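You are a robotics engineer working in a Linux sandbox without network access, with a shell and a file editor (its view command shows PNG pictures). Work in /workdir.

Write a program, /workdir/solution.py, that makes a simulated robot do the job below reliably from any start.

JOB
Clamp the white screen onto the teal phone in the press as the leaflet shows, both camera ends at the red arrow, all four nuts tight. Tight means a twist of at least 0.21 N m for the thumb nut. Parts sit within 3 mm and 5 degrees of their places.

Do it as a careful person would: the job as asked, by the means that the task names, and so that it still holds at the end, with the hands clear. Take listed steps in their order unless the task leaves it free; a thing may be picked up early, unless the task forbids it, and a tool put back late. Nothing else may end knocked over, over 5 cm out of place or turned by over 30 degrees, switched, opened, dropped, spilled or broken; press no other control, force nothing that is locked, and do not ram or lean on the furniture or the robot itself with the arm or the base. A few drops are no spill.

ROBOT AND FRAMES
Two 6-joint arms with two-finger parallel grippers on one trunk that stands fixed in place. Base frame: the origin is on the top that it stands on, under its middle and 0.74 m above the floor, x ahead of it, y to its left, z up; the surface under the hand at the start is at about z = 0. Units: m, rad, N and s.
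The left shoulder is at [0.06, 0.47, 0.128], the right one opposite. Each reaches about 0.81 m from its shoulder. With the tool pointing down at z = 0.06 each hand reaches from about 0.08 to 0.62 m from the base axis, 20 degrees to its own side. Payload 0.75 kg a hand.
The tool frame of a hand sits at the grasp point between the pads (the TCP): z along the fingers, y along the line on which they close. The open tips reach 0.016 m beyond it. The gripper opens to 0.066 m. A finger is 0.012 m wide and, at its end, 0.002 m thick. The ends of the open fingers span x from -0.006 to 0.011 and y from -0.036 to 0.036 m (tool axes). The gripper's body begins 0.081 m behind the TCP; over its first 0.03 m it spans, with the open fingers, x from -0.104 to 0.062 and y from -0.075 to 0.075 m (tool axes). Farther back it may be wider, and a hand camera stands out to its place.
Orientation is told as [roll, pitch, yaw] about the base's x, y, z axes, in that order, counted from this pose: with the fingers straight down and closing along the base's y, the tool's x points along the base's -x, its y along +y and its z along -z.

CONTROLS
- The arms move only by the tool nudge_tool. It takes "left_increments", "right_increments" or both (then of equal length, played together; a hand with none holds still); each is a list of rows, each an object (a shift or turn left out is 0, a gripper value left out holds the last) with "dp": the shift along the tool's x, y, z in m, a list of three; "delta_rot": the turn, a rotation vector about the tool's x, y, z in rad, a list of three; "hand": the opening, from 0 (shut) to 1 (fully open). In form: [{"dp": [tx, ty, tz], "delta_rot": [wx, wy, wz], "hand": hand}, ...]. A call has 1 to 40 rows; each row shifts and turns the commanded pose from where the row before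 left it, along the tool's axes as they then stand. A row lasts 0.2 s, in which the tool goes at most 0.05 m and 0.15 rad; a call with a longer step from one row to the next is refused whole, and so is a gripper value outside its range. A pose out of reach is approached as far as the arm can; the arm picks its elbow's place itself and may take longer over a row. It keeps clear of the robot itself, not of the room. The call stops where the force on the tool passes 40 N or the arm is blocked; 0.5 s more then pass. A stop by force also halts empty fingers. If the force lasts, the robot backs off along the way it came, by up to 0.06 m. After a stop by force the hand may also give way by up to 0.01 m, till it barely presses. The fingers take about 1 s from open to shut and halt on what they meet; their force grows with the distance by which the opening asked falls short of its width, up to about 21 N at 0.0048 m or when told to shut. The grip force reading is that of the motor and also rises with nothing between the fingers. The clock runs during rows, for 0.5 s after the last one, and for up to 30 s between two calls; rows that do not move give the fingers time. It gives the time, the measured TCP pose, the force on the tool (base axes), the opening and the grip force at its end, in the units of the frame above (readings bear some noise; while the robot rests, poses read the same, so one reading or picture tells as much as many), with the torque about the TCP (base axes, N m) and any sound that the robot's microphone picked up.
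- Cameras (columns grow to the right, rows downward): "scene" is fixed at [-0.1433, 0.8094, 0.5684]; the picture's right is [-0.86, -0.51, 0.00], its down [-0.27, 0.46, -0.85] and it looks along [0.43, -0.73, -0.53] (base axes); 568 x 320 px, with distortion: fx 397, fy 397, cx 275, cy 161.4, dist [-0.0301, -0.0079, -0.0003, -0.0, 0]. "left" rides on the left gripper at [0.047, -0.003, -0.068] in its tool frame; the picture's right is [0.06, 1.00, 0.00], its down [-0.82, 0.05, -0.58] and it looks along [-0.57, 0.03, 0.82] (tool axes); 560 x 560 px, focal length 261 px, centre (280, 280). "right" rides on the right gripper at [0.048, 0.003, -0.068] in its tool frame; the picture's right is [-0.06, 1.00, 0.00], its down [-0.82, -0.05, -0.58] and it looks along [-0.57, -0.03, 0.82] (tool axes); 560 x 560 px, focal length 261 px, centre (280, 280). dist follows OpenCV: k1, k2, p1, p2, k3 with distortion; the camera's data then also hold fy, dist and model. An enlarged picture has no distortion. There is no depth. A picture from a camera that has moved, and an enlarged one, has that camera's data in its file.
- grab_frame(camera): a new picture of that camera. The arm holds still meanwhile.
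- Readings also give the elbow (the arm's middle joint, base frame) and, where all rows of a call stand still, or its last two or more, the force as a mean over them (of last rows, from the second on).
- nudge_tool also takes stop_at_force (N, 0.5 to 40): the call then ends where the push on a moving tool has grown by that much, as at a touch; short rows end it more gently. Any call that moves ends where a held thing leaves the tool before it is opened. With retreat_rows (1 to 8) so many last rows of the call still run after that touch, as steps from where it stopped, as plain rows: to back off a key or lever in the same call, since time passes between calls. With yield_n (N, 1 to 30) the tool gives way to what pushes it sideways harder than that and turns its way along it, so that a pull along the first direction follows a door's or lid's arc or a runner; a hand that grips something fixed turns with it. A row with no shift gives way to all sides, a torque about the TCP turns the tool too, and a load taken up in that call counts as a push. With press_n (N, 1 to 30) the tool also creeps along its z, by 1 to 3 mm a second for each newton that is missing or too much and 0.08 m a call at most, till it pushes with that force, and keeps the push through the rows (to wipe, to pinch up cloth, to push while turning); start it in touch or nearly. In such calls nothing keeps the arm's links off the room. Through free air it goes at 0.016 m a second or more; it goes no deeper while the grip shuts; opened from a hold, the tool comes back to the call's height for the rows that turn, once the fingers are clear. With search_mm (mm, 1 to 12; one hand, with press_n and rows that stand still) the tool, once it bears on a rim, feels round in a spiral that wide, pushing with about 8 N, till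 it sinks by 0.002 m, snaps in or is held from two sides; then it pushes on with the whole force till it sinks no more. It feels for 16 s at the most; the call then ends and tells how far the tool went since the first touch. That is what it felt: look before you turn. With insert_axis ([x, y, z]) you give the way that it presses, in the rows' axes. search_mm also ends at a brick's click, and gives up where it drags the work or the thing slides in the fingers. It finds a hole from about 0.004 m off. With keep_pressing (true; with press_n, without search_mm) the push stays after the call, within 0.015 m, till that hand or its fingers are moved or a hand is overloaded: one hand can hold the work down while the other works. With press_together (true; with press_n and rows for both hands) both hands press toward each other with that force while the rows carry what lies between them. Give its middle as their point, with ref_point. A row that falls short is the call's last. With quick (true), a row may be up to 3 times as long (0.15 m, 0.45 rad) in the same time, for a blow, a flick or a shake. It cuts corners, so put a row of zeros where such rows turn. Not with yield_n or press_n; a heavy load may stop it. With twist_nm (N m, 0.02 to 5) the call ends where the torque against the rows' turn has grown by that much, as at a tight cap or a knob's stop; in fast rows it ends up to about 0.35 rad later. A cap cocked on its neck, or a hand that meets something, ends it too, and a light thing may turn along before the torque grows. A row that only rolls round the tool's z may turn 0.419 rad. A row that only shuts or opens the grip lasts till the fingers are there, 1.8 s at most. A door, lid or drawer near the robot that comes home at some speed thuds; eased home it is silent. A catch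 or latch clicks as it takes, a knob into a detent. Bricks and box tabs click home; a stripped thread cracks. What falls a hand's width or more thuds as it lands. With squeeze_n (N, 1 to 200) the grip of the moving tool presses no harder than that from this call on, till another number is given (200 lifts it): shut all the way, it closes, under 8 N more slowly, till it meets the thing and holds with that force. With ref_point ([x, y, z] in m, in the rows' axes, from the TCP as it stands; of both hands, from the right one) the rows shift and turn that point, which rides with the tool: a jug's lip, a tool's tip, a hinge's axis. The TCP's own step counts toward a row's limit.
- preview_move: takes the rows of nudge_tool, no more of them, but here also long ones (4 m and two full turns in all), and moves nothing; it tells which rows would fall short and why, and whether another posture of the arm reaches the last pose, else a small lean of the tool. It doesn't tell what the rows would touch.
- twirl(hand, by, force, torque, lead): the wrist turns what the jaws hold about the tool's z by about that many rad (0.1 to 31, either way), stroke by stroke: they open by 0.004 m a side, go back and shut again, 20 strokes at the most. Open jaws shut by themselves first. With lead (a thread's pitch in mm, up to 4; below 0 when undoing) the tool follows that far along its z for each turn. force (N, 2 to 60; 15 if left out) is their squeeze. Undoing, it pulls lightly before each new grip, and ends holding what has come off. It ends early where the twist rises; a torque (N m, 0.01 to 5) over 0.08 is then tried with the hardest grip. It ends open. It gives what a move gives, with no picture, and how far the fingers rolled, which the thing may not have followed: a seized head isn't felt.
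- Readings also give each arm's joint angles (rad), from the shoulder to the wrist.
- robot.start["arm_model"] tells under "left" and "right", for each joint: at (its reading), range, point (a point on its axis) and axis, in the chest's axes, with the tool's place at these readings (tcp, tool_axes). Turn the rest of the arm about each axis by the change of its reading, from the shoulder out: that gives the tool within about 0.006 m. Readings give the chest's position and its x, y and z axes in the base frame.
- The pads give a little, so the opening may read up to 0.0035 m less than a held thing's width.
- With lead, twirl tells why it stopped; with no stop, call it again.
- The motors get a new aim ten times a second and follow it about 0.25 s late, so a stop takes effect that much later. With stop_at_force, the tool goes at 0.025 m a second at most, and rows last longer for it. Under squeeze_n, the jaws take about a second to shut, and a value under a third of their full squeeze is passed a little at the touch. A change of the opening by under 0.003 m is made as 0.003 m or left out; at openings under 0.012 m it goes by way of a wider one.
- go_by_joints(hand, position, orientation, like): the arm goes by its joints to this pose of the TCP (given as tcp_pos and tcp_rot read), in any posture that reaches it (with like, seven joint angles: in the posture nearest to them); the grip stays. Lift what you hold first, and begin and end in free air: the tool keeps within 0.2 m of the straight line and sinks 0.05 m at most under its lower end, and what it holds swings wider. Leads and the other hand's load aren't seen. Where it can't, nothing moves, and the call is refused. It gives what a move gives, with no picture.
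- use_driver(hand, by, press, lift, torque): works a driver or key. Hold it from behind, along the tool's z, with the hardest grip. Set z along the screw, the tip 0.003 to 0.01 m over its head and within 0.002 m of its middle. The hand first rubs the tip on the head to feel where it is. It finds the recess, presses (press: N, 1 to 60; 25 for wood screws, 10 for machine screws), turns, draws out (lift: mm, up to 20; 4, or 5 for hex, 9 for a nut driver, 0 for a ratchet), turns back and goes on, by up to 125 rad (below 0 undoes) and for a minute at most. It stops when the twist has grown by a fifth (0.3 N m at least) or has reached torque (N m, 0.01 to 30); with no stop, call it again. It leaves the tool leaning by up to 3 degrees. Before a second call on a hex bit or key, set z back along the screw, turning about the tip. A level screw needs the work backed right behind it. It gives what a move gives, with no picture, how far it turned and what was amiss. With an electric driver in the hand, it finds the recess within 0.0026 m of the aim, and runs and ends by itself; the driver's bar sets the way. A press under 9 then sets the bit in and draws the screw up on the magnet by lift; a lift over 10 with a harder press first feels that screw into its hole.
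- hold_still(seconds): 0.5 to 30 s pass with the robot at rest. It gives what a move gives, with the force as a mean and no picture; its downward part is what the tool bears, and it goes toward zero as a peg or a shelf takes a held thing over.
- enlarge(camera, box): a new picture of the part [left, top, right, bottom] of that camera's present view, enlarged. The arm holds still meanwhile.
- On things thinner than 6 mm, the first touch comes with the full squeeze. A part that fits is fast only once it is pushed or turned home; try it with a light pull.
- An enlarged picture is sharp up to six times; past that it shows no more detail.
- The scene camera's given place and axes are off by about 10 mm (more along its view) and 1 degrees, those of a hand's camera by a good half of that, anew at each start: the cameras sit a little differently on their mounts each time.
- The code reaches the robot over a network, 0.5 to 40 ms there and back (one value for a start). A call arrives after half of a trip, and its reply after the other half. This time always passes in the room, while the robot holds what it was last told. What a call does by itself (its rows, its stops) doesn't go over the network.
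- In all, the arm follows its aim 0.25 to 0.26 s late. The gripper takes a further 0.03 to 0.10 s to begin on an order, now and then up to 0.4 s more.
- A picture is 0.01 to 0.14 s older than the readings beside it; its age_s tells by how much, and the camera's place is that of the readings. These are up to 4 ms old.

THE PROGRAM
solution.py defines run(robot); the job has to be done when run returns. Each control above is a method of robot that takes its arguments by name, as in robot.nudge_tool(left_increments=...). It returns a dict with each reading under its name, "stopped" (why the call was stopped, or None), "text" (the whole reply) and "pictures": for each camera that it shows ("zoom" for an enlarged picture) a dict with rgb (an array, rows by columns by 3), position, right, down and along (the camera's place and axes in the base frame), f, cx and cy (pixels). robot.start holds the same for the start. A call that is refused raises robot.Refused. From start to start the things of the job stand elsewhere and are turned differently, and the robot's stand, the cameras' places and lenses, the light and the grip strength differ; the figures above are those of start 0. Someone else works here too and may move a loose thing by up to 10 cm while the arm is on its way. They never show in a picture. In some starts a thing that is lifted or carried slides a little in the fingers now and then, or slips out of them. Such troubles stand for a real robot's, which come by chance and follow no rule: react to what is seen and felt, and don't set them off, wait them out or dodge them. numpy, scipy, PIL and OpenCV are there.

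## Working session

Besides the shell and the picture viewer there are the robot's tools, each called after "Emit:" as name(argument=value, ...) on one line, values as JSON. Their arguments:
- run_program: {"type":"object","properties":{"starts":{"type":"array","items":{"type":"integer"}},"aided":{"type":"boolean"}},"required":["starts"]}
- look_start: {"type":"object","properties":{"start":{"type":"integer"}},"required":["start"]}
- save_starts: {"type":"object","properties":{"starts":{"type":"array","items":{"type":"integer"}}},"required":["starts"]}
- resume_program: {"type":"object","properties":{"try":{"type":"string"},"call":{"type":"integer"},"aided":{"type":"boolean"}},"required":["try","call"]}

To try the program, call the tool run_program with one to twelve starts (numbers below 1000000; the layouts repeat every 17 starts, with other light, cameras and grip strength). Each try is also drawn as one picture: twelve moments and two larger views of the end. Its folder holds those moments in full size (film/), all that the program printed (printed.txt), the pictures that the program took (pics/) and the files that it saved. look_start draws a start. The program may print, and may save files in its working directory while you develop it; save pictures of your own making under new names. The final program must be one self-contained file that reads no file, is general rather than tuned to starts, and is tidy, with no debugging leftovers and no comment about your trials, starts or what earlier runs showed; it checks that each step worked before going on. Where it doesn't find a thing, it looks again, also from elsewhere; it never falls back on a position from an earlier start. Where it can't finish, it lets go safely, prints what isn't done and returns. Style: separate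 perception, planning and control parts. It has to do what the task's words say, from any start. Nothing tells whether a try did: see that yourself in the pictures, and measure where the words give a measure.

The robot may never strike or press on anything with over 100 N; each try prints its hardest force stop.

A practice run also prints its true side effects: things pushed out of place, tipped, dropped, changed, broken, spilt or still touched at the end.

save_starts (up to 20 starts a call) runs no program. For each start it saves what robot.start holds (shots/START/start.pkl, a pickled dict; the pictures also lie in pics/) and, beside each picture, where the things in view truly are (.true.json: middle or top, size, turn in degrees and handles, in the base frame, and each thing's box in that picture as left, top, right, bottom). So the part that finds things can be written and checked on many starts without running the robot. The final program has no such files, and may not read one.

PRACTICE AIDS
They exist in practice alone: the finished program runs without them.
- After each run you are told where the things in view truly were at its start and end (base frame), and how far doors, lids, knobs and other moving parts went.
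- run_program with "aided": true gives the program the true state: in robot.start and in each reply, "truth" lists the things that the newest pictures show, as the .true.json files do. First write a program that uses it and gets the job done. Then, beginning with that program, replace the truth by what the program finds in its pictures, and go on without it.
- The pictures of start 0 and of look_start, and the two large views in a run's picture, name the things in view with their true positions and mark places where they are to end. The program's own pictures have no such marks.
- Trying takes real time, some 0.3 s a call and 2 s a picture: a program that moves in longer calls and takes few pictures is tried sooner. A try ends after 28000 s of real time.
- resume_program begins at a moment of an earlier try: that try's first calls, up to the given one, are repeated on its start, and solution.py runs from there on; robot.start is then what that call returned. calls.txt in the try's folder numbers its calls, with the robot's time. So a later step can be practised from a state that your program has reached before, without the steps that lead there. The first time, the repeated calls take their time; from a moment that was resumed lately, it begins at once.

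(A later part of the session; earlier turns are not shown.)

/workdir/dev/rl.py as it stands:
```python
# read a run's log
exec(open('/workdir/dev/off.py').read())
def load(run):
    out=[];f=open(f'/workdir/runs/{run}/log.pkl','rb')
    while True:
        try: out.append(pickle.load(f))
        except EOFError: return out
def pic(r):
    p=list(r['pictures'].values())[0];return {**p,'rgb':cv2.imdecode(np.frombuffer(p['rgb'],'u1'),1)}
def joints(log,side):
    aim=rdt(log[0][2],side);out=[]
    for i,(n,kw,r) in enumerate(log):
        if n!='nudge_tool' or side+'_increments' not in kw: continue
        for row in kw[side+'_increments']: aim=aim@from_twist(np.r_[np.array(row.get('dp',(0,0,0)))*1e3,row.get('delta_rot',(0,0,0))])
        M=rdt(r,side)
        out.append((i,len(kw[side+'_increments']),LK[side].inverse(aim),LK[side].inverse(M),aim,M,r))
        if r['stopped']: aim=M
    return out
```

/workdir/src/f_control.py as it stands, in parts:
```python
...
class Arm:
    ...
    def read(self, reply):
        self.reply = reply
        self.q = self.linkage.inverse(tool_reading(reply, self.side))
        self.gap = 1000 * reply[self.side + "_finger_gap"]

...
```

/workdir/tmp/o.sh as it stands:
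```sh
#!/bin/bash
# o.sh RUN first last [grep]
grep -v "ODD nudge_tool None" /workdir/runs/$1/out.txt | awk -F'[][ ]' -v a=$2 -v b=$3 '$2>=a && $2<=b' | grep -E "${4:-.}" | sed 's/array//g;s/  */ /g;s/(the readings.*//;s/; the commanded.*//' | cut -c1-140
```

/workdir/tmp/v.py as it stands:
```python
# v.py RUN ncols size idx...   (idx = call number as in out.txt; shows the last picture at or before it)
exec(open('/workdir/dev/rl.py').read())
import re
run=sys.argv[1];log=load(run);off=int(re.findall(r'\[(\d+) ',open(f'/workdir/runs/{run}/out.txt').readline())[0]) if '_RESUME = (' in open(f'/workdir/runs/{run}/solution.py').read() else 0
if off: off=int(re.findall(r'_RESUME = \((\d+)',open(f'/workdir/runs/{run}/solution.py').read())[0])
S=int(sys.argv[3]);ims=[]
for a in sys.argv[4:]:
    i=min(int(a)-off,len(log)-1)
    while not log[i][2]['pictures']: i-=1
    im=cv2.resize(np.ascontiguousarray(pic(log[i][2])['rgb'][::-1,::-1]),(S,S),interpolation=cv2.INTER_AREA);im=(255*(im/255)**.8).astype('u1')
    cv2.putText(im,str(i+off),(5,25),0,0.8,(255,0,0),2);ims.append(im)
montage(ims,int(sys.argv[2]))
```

```bash
cd /workdir && cat src/e_planning.py
```

```text
# ======================================================================================
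# Planning
# ======================================================================================

WIDE_OPEN, NUT_OPEN, STUD_OPEN = 66.0, 40.0, 30.0
EASY_REACH, DRAG_LIMITS = 562, (46, 0.38)
TRAVEL_HEIGHT = 72.0
TILTS = np.radians([0, 6, -6, 12, -12, 18, -18, 24, -24, 30, -30])
STEEPEST_TILTS = np.radians([43, -37])


@dataclass
class Grip:
    """How a kind is held.

    `spots` are the places between the pads with the way the hand faces, `tips` the height of
    the fingertips over the thing's bottom, `spare` how much wider than the thing the fingers
    open, and `entry` how far over its seat it first meets what guides it in. `pushes` are the
    places on its top where a fingertip can push it home. The `weight` is in newtons.
    """
    width: float
    spots: list
    tips: float
    spare: float
    squeeze: float
    entry: float
    pushes: np.ndarray
    weight: float = 0.0


def flat_grip(kind):
    walls = BASE_TOP - POCKET_DEPTH + BLOCK_HEIGHT
    pushes = [(60, 0), (-60, 0), (0, 27), (0, -27)] if kind is BEZEL else grid((-42, 42), (-18, 18))
    return Grip(58, [(0, 0, 0), (0, 0, np.pi)], -5.0, 8, 12, walls - seats_of(kind)[0][2, 3],
                np.array(pushes))


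GRIPS = {
    BLOCK: Grip(24, [(8, 0, 0), (8, 0, np.pi), (0, 8, np.pi / 2), (0, 8, -np.pi / 2)],
                11.0, 14, 200, POCKET_DEPTH, np.array([(9, 9), (9, -8), (-8, 9)])),
    SLEEVE: Grip(17.9, [(0, 0, k * TURN / 12) for k in range(12)], 10.0, 16, 200,
                 STUD_TOP - BASE_TOP, np.zeros((1, 2))),
    NUT: Grip(27, [(0, 0, (k + 0.5) * TURN / 12) for k in range(12)], 3.5, 14, 200,
              STUD_TOP - NUT_SEAT, np.zeros((1, 2))),
    PLATE: Grip(20.5, [(0, 0, 0), (0, 0, np.pi)], 16.0, 20, 200, STUD_TOP - PLATE_SEAT,
                grid((-62, 62), (-42, 42)), 6.0),
    **{kind: flat_grip(kind) for kind in FLATS},
}


def grasps(kind, tilt, ahead=PAD_CENTRE):
    """The tool's poses in a thing's frame that hold it with this tilt, `ahead` of the axis."""
    grip = GRIPS[kind]
    contact = (ahead, 0, FINGER_TIP - min(kind.height - grip.tips, 14) / 2)
    for x, y, facing in grip.spots:
        axes = tool_axes(facing, tilt)
        height = grip.tips - tips_of(pose(rotation=axes))
        yield pose((*((x, y) - (axes @ contact)[:2]), height), axes)


def tipped_grasps(part, tilt):
    """The tool's poses in a tipped part's frame that hold it deep and level."""
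    kind, place = part.kind, part.place
    if abs(place[2, 2]) < 0.66:
        facings = np.arctan2(place[1, 2], place[0, 2]) + np.arange(4) * TURN / 4
    else:
        facings = [yaw_of(place) + facing for _, _, facing in GRIPS[kind].spots]
    heart = transform(place, (0, 0, NUT_HEIGHT - 5) if kind is NUT else kind.middle)
    contact = (PAD_CENTRE, 0, FINGER_TIP - (8.5 if kind is BLOCK else 4))
    for facing in facings:
        axes = tool_axes(facing, tilt)
        tool = pose(heart - axes @ contact, axes)
        yield inv(place) @ raised(tool, max(0, kind.bottom(place) + 2 - tips_of(tool)))


def breadth(kind, hold):
    """How wide a thing is between the fingers when it has this pose in the tool's frame."""
    return np.ptp(transform(hold, kind.shape.corners)[:, 1]) if kind in SMALL else GRIPS[kind].width


def tips_of(tool):
    """The height of the lowest fingertip's corner."""
    return transform(tool, finger_corners(0, 1))[:, 2].min()


def rise_over(kind, place):
    """How far over a pose a thing travels; the higher, the more its weight makes the arm sag."""
    return max(TRAVEL_HEIGHT + 2.5 * GRIPS[kind].weight - kind.bottom(place), 25)


def footed(kind, place):
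    """A pose, raised so that fingertips which reach below the thing just clear what it lies on."""
    return raised(place, max(0, 2 - GRIPS[kind].tips))


def turns_of(kind, place):
    """All poses in which a thing looks as it does at `place`."""
    count = round(TURN / kind.period) if kind.period else 12
    return [place @ level_pose(0, 0, 0, k * TURN / count) for k in range(count)]


def dragged(press, stud, way):
    """Where the press slides when one of its studs is drawn a short way over the table."""
    arm, friction_radius = press[:2, :2] @ stud[:2], 95.0
    turn = (arm[0] * way[1] - arm[1] * way[0]) / (friction_radius ** 2 + arm @ arm)
    shift = way - turn * np.array([-arm[1], arm[0]])
    return level_pose(*press[:2, 3] + shift, 0, yaw_of(press) + turn)


@contextmanager
def supposing(part, place):
    """Lets the plans made meanwhile take a part to lie at this pose."""
    before, part.place = part.place, place
    yield
    part.place = before


def box_points(x0, x1, half_y, z0, z1):
    return np.array(list(itertools.product(np.linspace(x0, x1, 4), np.linspace(-half_y, half_y, 5),
                                           np.linspace(z0, z1, 3))))


def finger_points():
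    """Points all over the hull of one shut finger."""
    sections = finger_corners(0, 1).reshape(3, 4, 3)[:, [0, 1, 3, 2]]
    points = []
    for back in (0, 3, 6, 10, 14, 19, 24, 30, 38, 48, 60, 75):
        share = np.interp(back, (0, 38, 75), (0, 1, 2))
        k = min(int(share), 1)
        ring = sections[k] + (share - k) * (sections[k + 1] - sections[k])
        for start, end in zip(ring, np.roll(ring, 1, 0)):
            points += list(np.linspace(start, end, int(norm(end - start) / 6) + 2)[:-1])
    return np.array(points)


FINGER_POINTS = finger_points()
BODY_POINTS = np.vstack([box_points(-35, 35, 75, -130, -81), box_points(-104, -30, 30, -111, -81),
                         box_points(-130, -30, 30, -165, -105), box_points(30, 62, 24, -111, -58),
                         box_points(-40, 40, 40, -230, -130)])
BODY_MARGIN = 8.0


@dataclass
class Transfer:
    """One arm takes a part with `grasp`, the tool's pose in the part, to the pose `goal`.

    With `seat` given, that is the goal in the press's frame; otherwise it lies on the table.
    """
    cost: float
    side: str
    part: Part
    grasp: np.ndarray
    goal: np.ndarray
    seat: np.ndarray = None


class Planner:
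    """Chooses arms, grasps and ways that are within reach and clear of everything known."""

    def __init__(self, world):
        self.world, self.calibration = world, world.calibration
        self.failures = []

    def clearance(self, tool, gap, without=(), carried=None):
        """The least distance of the hand, and of what it carries, from the things around."""
        finger = FINGER_POINTS + (0, gap / 2, 0)
        points = [finger, finger * (1, -1, 1), BODY_POINTS]
        margins = [np.zeros(2 * len(finger)), np.full(len(BODY_POINTS), BODY_MARGIN)]
        if carried:
            points.append(transform(carried.hold, carried.kind.outline))
            margins.append(np.zeros(len(carried.kind.outline)))
        points, margins = transform(tool, np.vstack(points)), np.concatenate(margins)
        least = 30.0
        for kind, place in self.world.things(without):
            local = transform(inv(place), points)
            near = ((norm(local[:, :2], axis=1) < kind.radius + 30)
                    & (local[:, 2] < kind.height + 30))
            if near.any():
                least = min(least, (kind.shape.distance(local[near]) - margins[near]).min())
        return least

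    def strain(self, side, tool):
        """How awkward a pose is for an arm; infinite when it cannot be had."""
        q = self.calibration.joints(side, tool)
        if q is None or (q < Linkage.LOW + 0.1).any() or (q > Linkage.HIGH - 0.1).any():
            return np.inf
        bend = q[2] - Linkage.ELBOW_BEND
        if bend < 0.25 or q[4] < 0.3:
            return np.inf
        return 14 * max(0, 0.9 - bend) ** 2 + 0.04 * q[5] ** 2 + max(0, abs(q[5]) - 2.5)

    def descent_cost(self, side, tool, rise, gap, without):
        """The cost of coming straight down to a pose from `rise` above it."""
        cost = max(self.strain(side, raised(tool, height)) for height in (0, rise))
        if cost == np.inf:
            return cost
        room = self.clearance(tool, gap, without)
        if room < 1.0 or self.clearance(raised(tool, rise), WIDE_OPEN, without) < 1.0:
            return np.inf
        body = transform(tool, BODY_POINTS)
        if body[:, 2].min() < BODY_MARGIN or tips_of(tool) < abs(tool[2, 1]) * gap / 2 - 2:
            return np.inf
        from_stand = STAND.shape.distance(body).min()
        repeats = sum(norm(to_twist(inv(tool) @ failed) * (1, 1, 1, 100, 100, 100)) < 15
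                      for other, failed in self.failures if other == side)
        crowding = 0.25 * max(0, 4.5 - room) ** 2 + max(0, 35 - from_stand) ** 2 / 80
        return cost + crowding + 1.5 * repeats

    def push(self, point, without):
        """The arm and tool pose that best set the shut fingertips on a point, or None."""
        options = []
        for side, tilt, k in itertools.product(SHOULDERS, TILTS[:7], range(8)):
            axes = tool_axes(k * TURN / 8, tilt)
            tool = pose(point - axes @ (PAD_CENTRE, 0, FINGER_TIP), axes)
            cost = self.descent_cost(side, tool, 45, 0, without) + 10 * tilt ** 2
            options.append((cost, side, tool))
        cost, side, tool = min(options, key=lambda option: option[0])
        return (side, tool) if cost < np.inf else None

    def transfer(self, parts, goals, tilts=TILTS):
        """The best way to bring any of these parts to any of these poses, or None."""
        kind = parts[0].kind
        grip, best, known = GRIPS[kind], None, {}
        ahead = 1.2 if kind is NUT else PAD_CENTRE

        def cost_at(side, place, grasp, gap, without):
            tool = footed(kind, place) @ grasp
            key = side, (tool.round(2) + 0.0).tobytes()
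            if key not in known:
                known[key] = self.descent_cost(side, tool, rise_over(kind, place), gap, without)
            return known[key] * (1 + grip.weight / 4)

        for tilt in tilts:
            leaning = 6 * tilt ** 2
            if best and best.cost < leaning:
                break
            for side, grasp in itertools.product(SHOULDERS, grasps(kind, tilt, ahead)):
                take, part = min(((cost_at(side, p.place, grasp, grip.width + grip.spare, [p]), p)
                                  for p in parts), key=lambda entry: entry[0])
                if take == np.inf:
                    continue
                for goal in (turn for goal in goals for turn in turns_of(kind, goal)):
                    cost = leaning + take + cost_at(side, goal, grasp, grip.width + 6, [part])
                    if cost < (best.cost if best else np.inf):
                        best = Transfer(cost, side, part, grasp, goal)
        return best

    def fitting(self, parts, seats):
        """The next transfer toward a seat, or None; what has fallen goes first."""
        for part in parts:
            if part.fallen():
                plan = self.righting(part) if part.tipped() else self.seating([part], seats)
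                if plan:
                    return plan
        parts = [part for part in parts if not part.fallen()]
        return self.seating(parts, seats) if parts else None

    def seating(self, parts, seats):
        """A transfer straight to a seat, or to a handier place on the table; or None."""
        press = self.calibration.press()
        goals = [press @ seat for seat in seats]
        tilts = TILTS[:1] if parts[0].kind is NUT else TILTS
        direct = self.transfer(parts, goals, tilts)
        if direct is None or direct.cost > 1.6:
            inner_first = sorted(parts, key=lambda part: abs(part.place[1, 3]))
            moves = (self.hand_over(part, goals, tilts) for part in inner_first)
            by_table = next(filter(None, moves), None)
            if by_table and (direct is None or by_table.cost + 1.5 < direct.cost):
                return by_table
        if direct:
            direct.seat = inv(press) @ direct.goal
        return direct

    def tippings(self, part, tilts):
        """Transfers, best first, that take a tipped part with the first tilt of a pair and set it
        down with the second, which turns it toward upright if the two differ."""
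        kind, place, options = part.kind, part.place, []
        spots = {side: np.vstack([self.free_spots(part, (x, share * shoulder[1]), 45)[:1]
                                  for x, share in ((200, 0.1), (220, 0.4), (260, 0.8), (320, 0.7))])
                 for side, shoulder in SHOULDERS.items()}
        for side, (first, last) in itertools.product(SHOULDERS, tilts):
            for grasp in tipped_grasps(part, first):
                turned, width = tool_axes(0, last) @ grasp[:3, :3].T, breadth(kind, inv(grasp))
                take = self.descent_cost(side, place @ grasp, rise_over(kind, place),
                                         width + GRIPS[kind].spare, [part])
                if take == np.inf or first != last and turned[2, 2] < min(place[2, 2] + 0.6, 0.9):
                    continue
                for spot, k in itertools.product(spots[side], range(6)):
                    goal = kind.set_at(np.r_[spot, 0], rot_z(k * TURN / 6) @ turned)
                    put = self.descent_cost(side, goal @ grasp, rise_over(kind, goal), width + 7,
                                            [part])
                    inward = 1 - goal[:2, 2] @ unit(spot - SHOULDERS[side][:2])
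                    if put < np.inf:
                        cost = take + put + inward + abs(first)
                        options.append(Transfer(cost, side, part, grasp, goal))
        return sorted(options, key=lambda option: option.cost)

    def righting(self, part):
        """A transfer that turns a tipped part a quarter toward upright, or else one to a place
        where that can be done; or None."""
        steep = STEEPEST_TILTS, STEEPEST_TILTS[::-1]
        direct = next(iter(self.tippings(part, steep)), None)
        if direct is None or direct.cost > 5:
            for move in self.tippings(part, [(tilt, tilt) for tilt in TILTS])[:90:3]:
                with supposing(part, part.kind.set_at(part.kind.foot(move.goal),
                                                      at_rest(part.kind, move.goal[:3, :3]))):
                    if not part.tipped() or any(way.cost < 4 for way in self.tippings(part, steep)):
                        return move
        return direct

    def turning(self, side, place):
        """The tool's pose on a nut with the last joint at zero, and the range in which that joint
        can turn there; None if this arm cannot work the nut."""
        tool = levelled(place) @ next(grasps(NUT, 0, 0))
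        q = self.calibration.joints(side, tool)
        if q is None:
            return None
        tool = tool @ level_pose(0, 0, 0, -q[5])
        if self.strain(side, raised(tool, rise_over(NUT, place))) == np.inf:
            return None
        angles, without = np.linspace(-2.62, 2.62, 21), [BASE, *self.world.parts]
        free = [self.clearance(tool @ level_pose(0, 0, 0, angle), NUT_OPEN, without) > 2
                for angle in angles]
        runs = [list(run) for clear, run in itertools.groupby(range(21), free.__getitem__) if clear]
        longest = max(runs, key=len, default=[])
        return (tool, angles[longest[0]], angles[longest[-1]]) if len(longest) > 6 else None

    def turner(self, place):
        """The arm that works a nut at this pose best, or None."""
        able = [side for side in SHOULDERS if self.turning(side, place)]
        return min(able, key=lambda side: norm(place[:2, 3] - SHOULDERS[side][:2]), default=None)

    def stretch(self, press, home):
        """How far the arms have to reach for the farthest stud of the press at this pose, with a
        heavy toll where it is shifted or turned from `home` by more than `DRAG_LIMITS`."""
        studs, away = transform(press, np.c_[STUD * CORNERS, np.zeros(4)]), inv(home) @ press
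        reach = np.min([norm((studs - self.calibration.shoulder(side))[:, :2], axis=1)
                        for side in SHOULDERS], axis=0).max()
        beyond = np.subtract((norm(away[:2, 3]), abs(yaw_of(away))), DRAG_LIMITS)
        return reach + beyond.clip(0) @ (20, 2000)

    def room_round_press(self, press):
        """How far the press at this pose would be from the other things."""
        outlines = np.vstack([transform(inv(press) @ place, kind.outline)
                              for kind, place in self.world.things([BASE])])
        return BASE.shape.distance(outlines * (1, 1, 0)).min()

    def stud_grasp(self, places, stud):
        """The arm and the grasp in the press's frame that hold a stud at these poses, or None.

        It is best drawn by the face of a pad, and across the arm rather than along it.
        """
        options = []
        for side, tilt, k in itertools.product(SHOULDERS, TILTS[::2] * -1, range(12)):
            axes = tool_axes(k * TURN / 12, tilt)
            grasp = pose(stud - axes @ (PAD_CENTRE, 0, FINGER_TIP - 7), axes)
            cost = sum(self.descent_cost(side, place @ grasp, 45, STUD_OPEN, [BASE])
                       for place in places)
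            first, last = places[0] @ grasp, places[-1] @ grasp
            way, outward = (last - first)[:3, 3], (first[:3, 3] - SHOULDERS[side]) / 450
            cost += (abs(way @ first[:3, 0]) + abs(way @ outward) * norm(outward) ** 3) / norm(way)
            options.append((cost + 6 * tilt ** 2, side, grasp))
        cost, side, grasp = min(options, key=lambda option: option[0])
        return (side, grasp) if cost < 12 else None

    def drag(self, home):
        """How to drag the bare press by a stud so that all its studs come within easy reach.

        Returns the arm, its grasp and the poses that the press passes through, or None if
        nothing is to be gained.
        """
        press, options = self.calibration.press(), []
        present = self.stretch(press, home)
        if present < EASY_REACH:
            return None
        for corner, way in itertools.product(CORNERS, circle(4, 48)):
            stud, places = np.r_[STUD * corner, BASE_TOP + 14], [press]
            for _ in range(20):
                places = [*places, dragged(places[-1], stud, way)]
                cost = max(self.stretch(places[-1], home), EASY_REACH - 16) + 0.3 * len(places)
                if cost < present - 2:
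                    options.append((cost, stud, places))
        needed = min(15, self.room_round_press(press) - 2)
        for _, stud, places in sorted(options, key=lambda option: option[0]):
            if all(self.room_round_press(place) > needed for place in places[::-3]):
                choice = self.stud_grasp((press, places[-1]), stud)
                if choice:
                    return *choice, places
        return None

    def free_spots(self, part, near, room=22):
        """Places on the table with this much room all round a part, nearest first."""
        spots = grid(range(120, 500, 20), range(-420, 421, 20))
        spots = spots[np.argsort(norm(spots - near, axis=1))]
        points = np.c_[spots, np.ones(len(spots))]
        rooms = np.min([
            kind.shape.distance(transform(inv(raised(place, -kind.bottom(place))), points))
            for kind, place in self.world.things([part])], axis=0)
        return spots[rooms > part.kind.radius + room]

    def resting_place(self, side, part, tool):
        """Where an arm can set down the part it holds: where it lay before, or in a free place."""
        kind = part.kind
        rotation = at_rest(kind, (tool @ part.hold)[:3, :3])
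        spots = self.free_spots(part, 0.7 * tool[:2, 3] + 0.3 * np.array(SHOULDERS[side][:2]))
        goals = [kind.set_at(np.r_[spot, 0], rotation) for spot in spots[:60:3]]
        if not part.fallen():
            goals.insert(0, levelled(part.place, kind.rest))
        for goal in goals:
            if self.descent_cost(side, footed(kind, goal) @ inv(part.hold), rise_over(kind, goal),
                                 breadth(kind, part.hold) + 7, ()) < 3:
                return goal
        return None

    def hand_over(self, part, goals, tilts):
        """A transfer to a spot on the table from which an arm reaches a goal well."""
        yaws, best = np.arange(4) * TURN / 8 if part.kind not in (NUT, SLEEVE) else (0,), None
        for near in ((200, 0), (200, -70), (200, 70), (300, -260), (300, 260)):
            for spot, yaw in itertools.product(self.free_spots(part, near)[:1], yaws):
                first = self.transfer([part], [level_pose(*spot, 0, yaw)])
                if first is None or best and first.cost > best.cost:
                    continue
                with supposing(part, first.goal):
                    second = self.transfer([part], goals, tilts)
                if second and (best is None or first.cost + second.cost < best.cost):
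                    first.cost += second.cost
                    best = first
            if best and best.cost < 0.6:
                break
        return best

    def route(self, side, start, end, gap):
        """Joint angles along a clear way from one posture to another, or None."""
        linkage = self.calibration.linkages[side]

        def leg(a, b):
            heights = [linkage.forward(q)[2, 3] for q in (a, b)]
            travel = max(abs(b - a).max() / 0.09, abs(b - a)[0] / 0.06, 1)
            path = []
            for share in np.linspace(0, 1, int(np.ceil(travel)) + 1)[1:]:
                q = a + share * (b - a)
                tool = linkage.forward(q)
                sag = np.interp(share, (0, 1), heights) - tool[2, 3]
                level = linkage.inverse(raised(tool, sag)) if sag > 0 else None
                path.append(q if level is None else level)
            return path

        def lifted(q, height):
            tool = linkage.forward(q)
            inward = np.r_[linkage.shoulder[:2] - tool[:2, 3], 0] / 600
            for pull in range(0, 200, 20):
                higher = linkage.inverse(shifted(raised(tool, height), pull * inward))
                if higher is not None and higher[2] > 0.55:
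                    return higher
            return q

        def room(q):
            return self.clearance(self.calibration.tool(side, q), gap, (), self.world.carried())

        needed = min(8.0, room(start) - 1, room(end) - 1)
        turn = np.clip((start[0] + end[0]) / 2, -1, 1)
        drawn_in = pose(linkage.shoulder + rot_z(turn) @ (260, 0, 90), tool_axes(turn))
        inner = linkage.inverse(drawn_in)
        for stops in ([], *([lifted(start, h), lifted(end, h)] for h in (35, 90)),
                      [lifted(start, 50), inner, lifted(end, 50)]):
            stops = [start, *stops, end]
            path = [q for a, b in zip(stops, stops[1:]) for q in leg(a, b)]
            if all(room(q) >= needed for q in path):
                return path
        return None

    def viewpoint(self, side, target, distance, swing=0.0, tilt=0.0):
        """Joint angles at which the camera sees a point below its fingertips, or None.

        The hand faces away from its shoulder, but for `swing`.
        """
        away = np.subtract(target, SHOULDERS[side])
        eye = self.calibration.mount(side)[:3, 3]
        for more, ahead in itertools.product((0, 0.2, 0.4), (0.22, 0.4)):
            axes = tool_axes(np.arctan2(away[1], away[0]) + swing, tilt + more)
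            sight_line = distance * np.array([-np.sin(ahead), 0, np.cos(ahead)])
            tool = pose(target - axes @ (eye + sight_line), axes)
            if self.strain(side, tool) < np.inf and self.clearance(tool, WIDE_OPEN) > 15:
                return self.calibration.joints(side, tool)
        return None

    def outlook(self, side, bearing, radius, height, tilt):
        """Joint angles with the tool at a bearing toward the other arm, in degrees like `tilt`."""
        turn = np.radians(bearing if side == "right" else -bearing)
        spot = (*SHOULDERS[side][:2], height) + rot_z(turn) @ (radius, 0, 0)
        tool = pose(spot, tool_axes(turn, np.radians(tilt)))
        return self.calibration.linkages[side].inverse(tool)
```

```bash
cd /workdir && python tmp/v.py 039_start19 3 500 459 461 474 496 498 552; bash tmp/o.sh 039_start19 607 760 | cut -c1-220 | head -90; grep -n "^4[67][0-9]" runs/039_start19/calls.txt | cut -c1-200 | head -30
```

```text
[607 874s] DOUBT sleeve None
[607 874s] FOUND None None
[611 887s] search sleeve [224.91 -85.34]
[611 887s] suspect sleeve [ 395.3 -186. 0. ]
[613 890s] DOUBT sleeve None
[613 890s] FOUND None None
[613 890s] suspect sleeve [ 515.3 -154. 0. ]
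[615 894s] DOUBT sleeve None
[615 894s] FOUND None None
[615 894s] suspect sleeve [ 517.3 -138. 0. ]
[617 897s] DOUBT sleeve None
[617 897s] FOUND None None
[621 910s] search sleeve [220. 80.]
[621 910s] suspect sleeve [519.3 92. 0. ]
[623 913s] DOUBT sleeve None
[623 913s] FOUND None None
[623 913s] suspect sleeve [ 397.3 -176. 0. ]
[625 916s] DOUBT sleeve None
[625 916s] FOUND None None
[625 916s] suspect sleeve [ 413.3 -168. 0. ]
[627 920s] DOUBT sleeve None
[627 920s] FOUND None None
[631 932s] search sleeve [ 380. -240.]
[631 932s] suspect sleeve [ 529.3 -122. 0. ]
[633 936s] DOUBT sleeve None
[633 936s] FOUND None None
[633 936s] suspect sleeve [531.3 -80. 0. ]
[635 939s] DOUBT sleeve None
[635 939s] FOUND None None
[635 939s] suspect sleeve [531.3 -20. 0. ]
[637 942s] DOUBT sleeve None
[637 942s] FOUND None None
[640 950s] search sleeve [ 60. -240.]
[640 950s] suspect sleeve [ 17.3 -62. 0. ]
[642 952s] DOUBT sleeve None
[642 952s] FOUND None None
[642 952s] suspect sleeve [ 1.3 -62. 0. ]
[644 955s] DOUBT sleeve None
[644 955s] FOUND None None
[644 955s] suspect sleeve [ 31.3 -56. 0. ]
[646 958s] DOUBT sleeve None
[646 958s] FOUND None None
[650 972s] search sleeve [380. 80.]
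[650 972s] suspect sleeve [ 467.3 -168. 0. ]
[652 976s] DOUBT sleeve None
[652 976s] FOUND None None
[652 976s] suspect sleeve [ 401.3 -170. 0. ]
[654 979s] DOUBT sleeve None
[654 979s] FOUND None None
[654 979s] suspect sleeve [ 487.3 -166. 0. ]
[656 982s] DOUBT sleeve None
[656 982s] FOUND None None
[659 990s] search sleeve [60. 80.]
[659 990s] suspect sleeve [ 9.3 66. 0. ]
[661 992s] DOUBT sleeve None
[661 992s] FOUND None None
[661 992s] suspect sleeve [39.3 56. 0. ]
[663 995s] DOUBT sleeve None
[663 995s] FOUND None None
[663 995s] suspect sleeve [23.3 60. 0. ]
[665 999s] DOUBT sleeve None
[665 999s] FOUND None None
[669 1011s] search sleeve [ 220. -400.]
[669 1011s] NEW sleeve [ 137.23 -361.42 0. ]
[671 1013s] PLAN sleeve right cost 3.65 tilt 30 seat [417.36 63.51]
[674 1022s] change [-0.18 1.47 -1.67] [-0. 0. 0.]
[677 1025s] change [ 0.25 2.18 -1.07] [-0. 0. 0.]
[679 1028s] take sleeve at [ 137.61 -359.24 0.6 ] err [ 0.64 -0.56 -0.71 0.07 0.18 0.23]
[683 1033s] hold [-0.53 -0. -0.2 -0.28 0.31 -0.16] gap 16.8 
[684 1039s] arrived [ -1.63 -1.59 -12.73 -1.38 0.44 0.02] bend 0.76
[686 1040s] hold [-0.14 0.38 -0.32 -0.86 -0.64 -0.49] gap 16.8 
[688 1041s] press False
[688 1041s] TROUBLE the press is not where it was
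[693 1048s] hold [ 0.05 -0. 0.21 0.01 0.42 -0. ] gap 16.8 
[695 1052s] put down [ 260.52 -119.44 0. ] [-0. 0. 1.] [0.55 0.53 0.47 0.04 0.06 0.21]
[701 1063s] check press [ 0.15 0.21 0. 0. 0. -0.09] [(([365., -20., 28.]), -90.0, 0, [0.0, 0.056])]
[701 1063s] PLAN sleeve left cost 1.38 tilt 24 seat [417.64 63.64]
[705 1074s] change [-0.96 -0.94 -0. ] [-0. -0. 0.]
[708 1078s] change [-1.38 -1.01 1.01] [-0. -0. 0.]
[710 1081s] take sleeve at [ 262.22 -119.24 1.01] err [ 0.49 -0.81 -3. 0.12 0.13 -0.19]
[714 1085s] hold [-0.43 -0.08 -0.14 0.23 0. -0.1 ] gap 16.8 
[715 1089s] arrived [-1.87 -0.1 -2.68 -0.65 0.68 -0. ] bend 1.17
[717 1089s] hold [ 0.1 0.03 -0.14 -0.04 -0.02 0.02] gap 16.8 
[719 1090s] press [-0.15 0.11 -0.44 -0.01 -0.14 -0.05]
[722 1092s] press [-0.01 0.2 -0.08 0.06 -0.11 -0.03]
[724 1093s] hold [ 0.04 -0.01 -0.04 0.04 0.04 -0.02] gap 16.8 
[724 1093s] ready [-1.18 -0.83 49.05 -0.18 0.18 -0.06] [ 8.49 -0.06 22.73]
[725 1094s] above [-0.15 0.99 42.28 0.13 -0.06 -0.36]
[726 1096s] try [-0.4 0.05 28.71 0.16 0.26 -0.1 ]
[726 1096s] in [-0.4 0.05 28.71 0.16 0.26 -0.1 ]
460:460 613.0 s nudge_tool
461:461 613.0 s grab_frame
462:462 614.1 s nudge_tool
463:463 616.1 s nudge_tool
464:464 622.6 s nudge_tool
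465:465 623.4 s nudge_tool
466:466 623.4 s enlarge
467:467 625.6 s nudge_tool
468:468 627.2 s nudge_tool
469:469 628.1 s nudge_tool
470:470 629.2 s nudge_tool
471:471 631.1 s nudge_tool
472:472 638.3 s nudge_tool
473:473 639.0 s nudge_tool
474:474 639.0 s grab_frame
475:475 640.9 s nudge_tool
476:476 641.8 s nudge_tool
477:477 642.8 s nudge_tool
478:478 644.1 s nudge_tool
479:479 649.0 s nudge_tool
```

View /workdir/tmp/a.png

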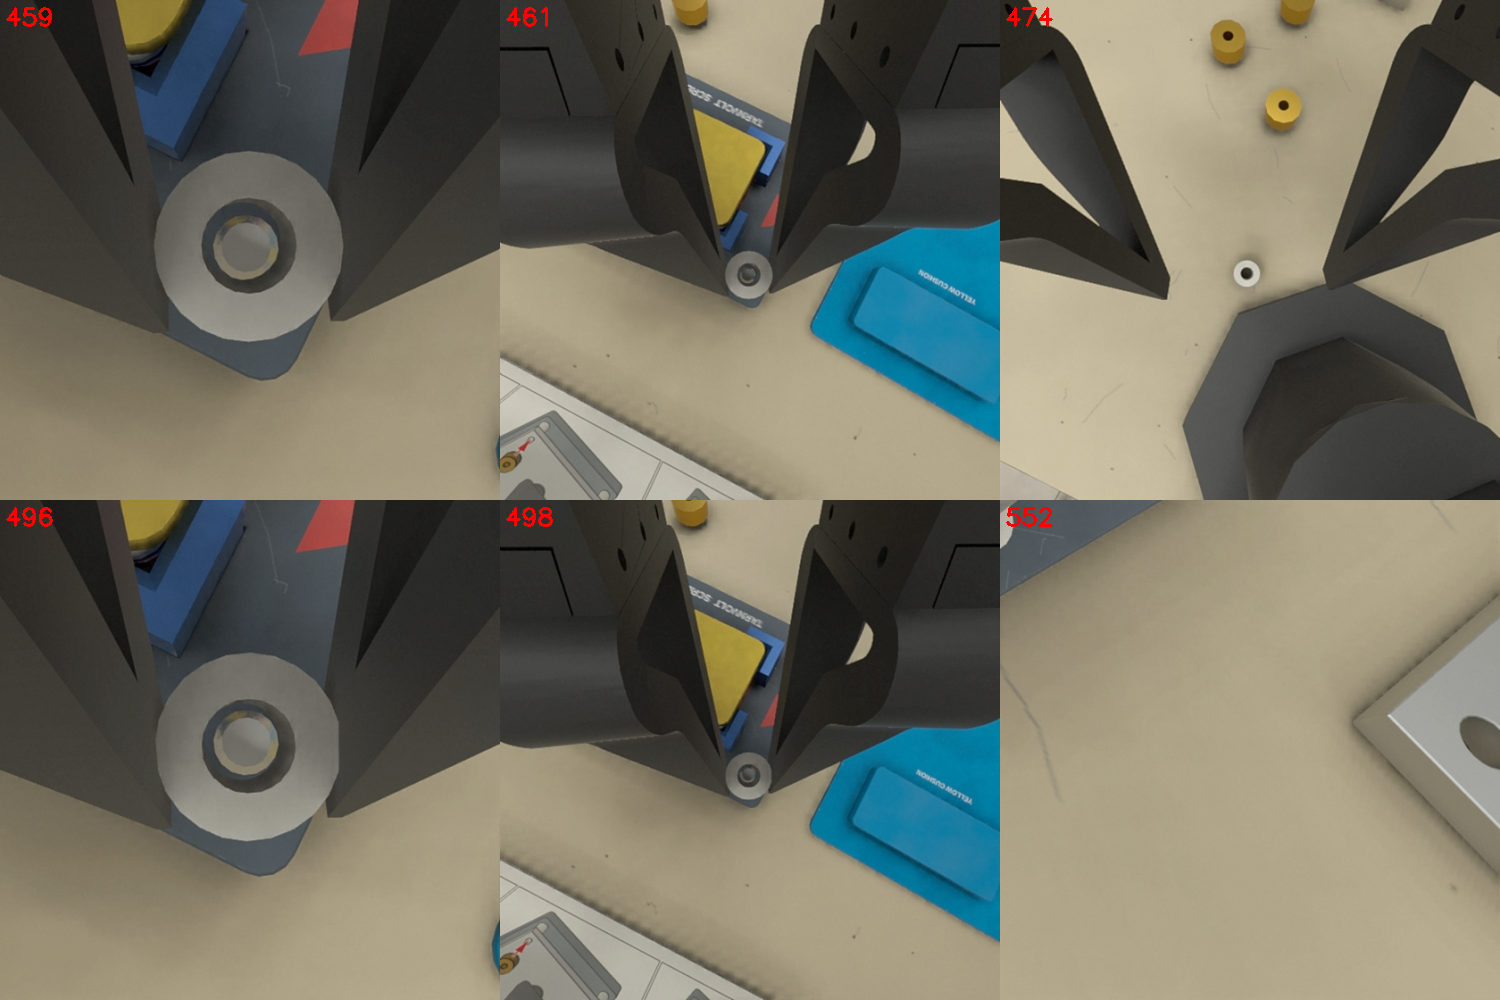

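```bash
cd /workdir && cat dev/ck.py dev/rl.py; cat > tmp/q1.py <<'E'
exec(open('/workdir/dev/rl.py').read())
log=load('039_start19')
for i in (475,512):
    print(i,log[i][0],str(log[i][1])[:600]); print(log[i][2]['text'][:900]);print()
E
python tmp/q1.py; sed -n 1,416p src/c_perception.py | sed -n 120,300p
```

```text
exec(open('/workdir/dev/rl.py').read())
exec(open('/workdir/dev/hooks.py').read())
def job_at(run,n): return load_job(open(f'/workdir/runs/{run}/ck_{n}.pkl','rb').read(),None)
import re
_logs={}
def offset(run):
    m=re.findall(r'_RESUME = \((\d+)',open(f'/workdir/runs/{run}/solution.py').read());return int(m[0]) if m else 0
def entry(run,call):
    if run not in _logs: _logs.clear();_logs[run]=load(run),offset(run)
    log,off=_logs[run];return log[min(call-off,len(log)-1)]
def view_at(run,call,world=None):
    while entry(run,call)[0] not in('grab_frame','enlarge'): call-=1
    n,kw,r=entry(run,call);a=kw['camera'];k=call
    while a+'_tcp_pos' not in entry(run,k)[2]: k-=1
    p=entry(run,k)[2];v=View(pic(r),a,LK[a].inverse(rdt(p,a)),p[a+'_finger_gap']*1e3)
    return world.prepare(v) if world else v
def job_before(run,call):
    ns=sorted(int(re.findall(r'ck_(\d+)',f)[0]) for f in glob.glob(f'/workdir/runs/{run}/ck_*.pkl'))
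    return job_at(run,max([n for n in ns if n<=call] or ns[:1]))
# read a run's log
exec(open('/workdir/dev/off.py').read())
def load(run):
    out=[];f=open(f'/workdir/runs/{run}/log.pkl','rb')
    while True:
        try: out.append(pickle.load(f))
        except EOFError: return out
def pic(r):
    p=list(r['pictures'].values())[0];return {**p,'rgb':cv2.imdecode(np.frombuffer(p['rgb'],'u1'),1)}
def joints(log,side):
    aim=rdt(log[0][2],side);out=[]
    for i,(n,kw,r) in enumerate(log):
        if n!='nudge_tool' or side+'_increments' not in kw: continue
        for row in kw[side+'_increments']: aim=aim@from_twist(np.r_[np.array(row.get('dp',(0,0,0)))*1e3,row.get('delta_rot',(0,0,0))])
        M=rdt(r,side)
        out.append((i,len(kw[side+'_increments']),LK[side].inverse(aim),LK[side].inverse(M),aim,M,r))
        if r['stopped']: aim=M
    return out
475 nudge_tool {'right_increments': [{'dp': [-0.0008175328563198544, -0.0004776586414675413, 0.0030295642859410753], 'delta_rot': [0.0060864112331821905, 0.023757977204288436, -0.004447527718157463]}, {'dp': [-0.00514611668792046, -0.0010776456738281184, 0.008818929478925775], 'delta_rot': [0.00036146175105320784, -0.0018265750421145833, 0.003243112543520926]}, {'dp': [-0.005138278174886855, -0.0010746367181703538, 0.00881642990047625], 'delta_rot': [0.0004693079921651928, -0.001794848460227979, 0.003295603685471765]}, {'dp': [-0.005118470943122059, -0.001091956513645446, 0.008825724757318663], 'delta_rot': 
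time: 640.9
left_tcp_pos: [0.302, 0.4936, 0.2183]
left_tcp_rot: [-0.026, 0.002, 0.098]
left_wrist_force: [-0.3, -0.5, 0.6]
left_ft_torque: [0.01, 0.0, 0.04]
left_finger_gap: 0.0248
left_gripper_force: 0.0
left_joint angles: [-0.117, -0.38, 0.0, 1.986, 0.026, 1.538, -0.021]
left_elbow: [0.004, 0.463, 0.429]
right_tcp_pos: [0.1305, -0.344, 0.0971]
right_tcp_rot: [0.082, 0.532, 0.48]
right_wrist_force: [-3.0, -0.1, 0.8]
right_ft_torque: [0.12, -0.26, -0.05]
right_finger_gap: 0.0655
right_gripper_force: 0.0
right_joint angles: [0.757, -0.262, 0.0, 2.414, 0.218, 1.489, 0.225]
right_elbow: [0.045, -0.484, 0.4329]
right hand out of reach, approached as far as the arm can: row 2 (row 2: the arm would meet the robot's body; short by 0.01 m and 0.0 rad)
right joints allow a turn about the tool's z of: [2.793, -3.142]
chest position: [-0.0001, -0.0001, 0.1281]
chest axes: [[1.0, 0.0, 0.0], [0.0, 1.

512 nudge_tool {'right_increments': [{'dp': [-0.0006031417109165404, -0.0008783080331239654, 0.002724881820931653], 'delta_rot': [0.009505570028511351, 0.016706883297219168, -0.0022789623454453774]}, {'dp': [-0.005997424913298921, -0.0012098392326551127, 0.008397111835727274], 'delta_rot': [0.0012639044695781977, -0.0020503326584866833, 0.002953625378666507]}, {'dp': [-0.0059923042827599, -0.0011967118123747222, 0.008395832225824495], 'delta_rot': [0.0013987345182768418, -0.0020458779200809843, 0.003022213546973163]}, {'dp': [-0.0059779476761244255, -0.0012121209816487362, 0.008408636473562022], 'delta_rot':
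time: 708.2
left_tcp_pos: [0.3019, 0.4935, 0.2186]
left_tcp_rot: [-0.026, 0.0, 0.098]
left_wrist_force: [0.7, -0.1, -0.7]
left_ft_torque: [-0.01, 0.03, 0.02]
left_finger_gap: 0.0248
left_gripper_force: 0.2
left_joint angles: [-0.117, -0.382, 0.0, 1.986, 0.026, 1.539, -0.021]
left_elbow: [0.004, 0.463, 0.429]
right_tcp_pos: [0.1339, -0.3458, 0.1004]
right_tcp_rot: [0.075, 0.552, -0.052]
right_wrist_force: [6.4, 3.1, 1.8]
right_ft_torque: [-0.22, 0.25, 0.19]
right_finger_gap: 0.0655
right_gripper_force: 0.1
right_joint angles: [0.529, -0.353, 0.0, 2.489, 0.361, 1.452, 0.476]
right_elbow: [0.0188, -0.4938, 0.4301]
right hand out of reach, approached as far as the arm can: row 2 (row 2: the arm would meet the robot's body; short by 0.01 m and 0.0 rad)
right joints allow a turn about the tool's z of: [2.443, -0.175]
chest position: [-0.0001, -0.0001, 0.1281]
chest axes: [[1.0, 0.0, 0.0], [0.0

        bend = np.minimum(before[best] - 2 * middle[best] + after[best], -1e-6)
        offsets = best[1] - reach + (0.5 * (before[best] - after[best]) / bend).clip(-1, 1)
        return offsets, weight[best] > 0


@dataclass
class Sighting:
    """A thing's pose in a camera's frame, and how well the picture bears it out."""
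    place: np.ndarray
    information: np.ndarray
    support: float
    colour: float
    seen: float
    merit: float

    def good(self, seen=0.2, support=0.5):
        return self.support > support and self.colour > 0.55 and self.seen >= seen


class Matcher:
    """Finds a shape in a view near an expected pose: first by sampling, then by its edges.

    `screens` lists the shapes that may hide it, each with its pose in the camera's frame.
    """

    def __init__(self, view, shape, screens=()):
        self.view, self.shape = view, shape
        self.screens = [(screen, inv(place)) for screen, place in screens]
        self.random = np.random.default_rng(0)

    def visible(self, place):
        """The edge points and patches in sight, and their share of those facing the camera."""
        eye = inv(place)[:3, 3]
        edges = self.shape.edges_from(eye)
        patches = self.shape.patches
        clear_of_face = patches + 2 * (eye - patches) / norm(eye - patches, axis=1, keepdims=True)
        facing = ~np.r_[self.shape.hides(eye, edges[:, :3], -0.1),
                        self.shape.hides(eye, clear_of_face, 0.5)]
        points = transform(place, np.r_[edges[:, :3], patches])
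        shown = facing & self.view.shows(points)
        nearer = points * (1 - 2.5 / norm(points, axis=1, keepdims=True))
        for screen, into in self.screens:
            shown[shown] = ~screen.hides(into[:3, 3], transform(into, nearer[shown]), 1.0)
        count = len(edges)
        return edges[shown[:count]], shown[count:], shown[:count].sum() / facing[:count].sum()

    def jacobian(self, place, points, normals):
        """How far points move along the normals, in pixels, with a twist of the shape."""
        seen = transform(place, points)
        slope = np.c_[normals, -(normals * seen[:, :2]).sum(1) / seen[:, 2]]
        slope = slope * self.view.focal / seen[:, 2:] @ place[:3, :3]
        return np.c_[slope, np.cross(points, slope)]

    def sample(self, place, root, edges, patches):
        """Anneals a crowd of poses over ever sharper maps; returns a few distinct leaders."""
        view = self.view
        edges = edges[::1 + len(edges) // 130]
        pixels, normals = view.normals(place, edges)
        motion = self.jacobian(place, edges[:, :3], normals) @ root
        _, strength, axes = np.linalg.svd(motion / np.sqrt(len(edges)), full_matrices=False)
        strength = np.maximum(strength, 1e-6)
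        root = root @ axes.T
        double = np.c_[normals[:, 0] ** 2 - normals[:, 1] ** 2, 2 * normals.prod(1)]
        coarsest = np.log2(max(1.0, min(strength[0] / 2, norm(np.ptp(pixels, axis=0)) / 24)))
        first = min(int(round(coarsest)), len(view.levels) - 1)
        crowd = np.r_[np.zeros((1, 6)), 1.2 * self.random.standard_normal((2500, 6))]
        for level in (first, *range(first, -1, -1)):
            twists = crowd @ root.T
            poses = np.tile(np.eye(4), (len(crowd), 1, 1))
            poses[:, :3, :3] = Rotation.from_rotvec(twists[:, 3:]).as_matrix()
            poses[:, :3, 3] = twists[:, :3]
            poses = place @ poses
            cosine, sine = view.look_up(level, poses, edges[:, :3], (0, 1))
            score = (cosine * double[:, 0] + sine * double[:, 1]).mean(1)
            if patches.any():
                score += 0.5 * view.look_up(level, poses, self.shape.patches[patches],
                                            [2 + self.shape.colours[patches]])[0].mean(1)
            order = np.argsort(0.004 * (crowd ** 2).sum(1) - score)
            leaders = []
            while len(order) and len(leaders) < 30:
                leaders.append(order[0])
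                apart = norm((crowd[order] - crowd[order[0]]) * strength, axis=1)
                order = order[apart > 0.8 * 2 ** level]
            spread = np.minimum(0.6 * 2 ** level / strength, 0.6)
            best = poses[leaders]
            crowd = np.repeat(crowd[leaders], 40, axis=0)
            jitter = spread * self.random.standard_normal(crowd.shape)
            jitter[::40] = 0
            crowd += jitter
        return best[[k for k in (0, 1, 4, 12) if k < len(best)]]

    def refine(self, place, expected, prior):
        """Pulls the shape's edges onto the picture's, with `prior` holding it to `expected`."""
        view = self.view
        for reach in (4, 3, 2, 2):
            if reach != 3:
                edges, patches, seen = self.visible(place)
            if len(edges) < 12:
                return None
            points = edges[:, :3]
            pixels, normals = view.normals(place, edges)
            offsets, found = view.nearest_edges(pixels, normals, reach)
            targets = pixels + offsets[:, None] * normals
            for _ in range(3):
                misses = ((targets - view.project(transform(place, points))) * normals).sum(1)
                weights = found / (1 + (misses / (0.4 + 0.15 * reach)) ** 2) ** 2
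                weights *= 16 * min(1.0, 30 / len(edges))
                jacobian = self.jacobian(place, points, normals)
                information = jacobian.T @ (jacobian * weights[:, None])
                strayed = to_twist(inv(expected) @ place)
                place = place @ from_twist(np.linalg.solve(
                    information + prior, jacobian.T @ (weights * misses) - prior @ strayed))
        support = np.mean(found & (abs(misses) < 0.7 + view.focal / 2500))
        colour = 1.0
        if patches.sum() > 3:
            x, y = view.project(transform(place, self.shape.patches[patches])).round().T
            shown = view.labels[y.clip(0, view.size[1] - 1).astype(int),
                                x.clip(0, view.size[0] - 1).astype(int)]
            wanted = self.shape.colours[patches]
            in_shade = ((wanted == BLUE) & np.isin(shown, (SLATE, BLACK))
                        | (wanted == LIGHT) & (shown == TABLE))
            colour = np.mean((shown == wanted) + 0.5 * in_shade)
        merit = (support + 0.5 * colour) * seen ** 0.15 - 0.004 * strayed @ prior @ strayed
        return Sighting(place, information, support, colour, seen, merit)

    def locate(self, expected, covariance):
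        """The best sighting, given the covariance of the twist from the expected pose."""
        edges, patches, _ = self.visible(expected)
        if len(edges) < 12:
            return None
        covariance = covariance + 1e-9 * np.eye(6)
        starts = self.sample(expected, np.linalg.cholesky(covariance), edges, patches)
        return best_of(self.refine(start, expected, inv(covariance)) for start in starts)


def best_of(sightings):
    return max((s for s in sightings if s is not None), key=lambda s: s.merit, default=None)


def spread(shift, lift, tilt, yaw):
    """The covariance of a twist with these standard deviations."""
    return np.diag(np.square([shift, shift, lift, tilt, tilt, yaw]))


def adjoint(matrix):
    """Carries twists from the frame that `matrix` places into the frame it is placed in."""
    rotation = matrix[:3, :3]
    return np.block([[rotation, np.cross(matrix[:3, 3], rotation.T).T],
                     [np.zeros((3, 3)), rotation]])


def on_plane(camera, rays, height):
    """Where a camera's rays meet a level plane; those that miss it land far away."""
    ways = rays @ camera[:3, :3].T
    return camera[:3, 3] + ways * (height - camera[2, 3]) / np.minimum(ways[:, 2:], -1e-3)


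def in_workspace(points):
    return (abs(points[..., 0] - 300) < 420) & (abs(points[..., 1]) < 660)


def overlooks(camera, points, reach):
    """Which points lie near enough to a camera, and steeply enough under it, to be judged."""
    ways = camera[:3, 3] - points
    return norm(ways, axis=-1) < np.minimum(reach, ways[..., 2] / 0.42)


def table_colour_of(views, cameras):
    """The table's colour as one camera renders it."""
    samples = []
    for view, camera in zip(views, cameras):
        pixels = grid(range(4, view.size[0], 8), range(4, view.size[1], 8))
        ground = on_plane(camera, view.rays(pixels), 0)
        x, y = pixels[(abs(ground[:, 0] - 250) < 230) & (abs(ground[:, 1]) < 500)].astype(int).T
        colours = log_colours(view.rgb)[y, x]
        samples.append(colours[(colours[:, 2] > np.log(80)) & (abs(colours[:, 0] - 0.05) < 0.2)
                               & (abs(colours[:, 1] + 0.2) < 0.22)])
    return np.median(np.vstack(samples), axis=0)


def guesses(view, camera, kind, height, allowed, grounds):
```

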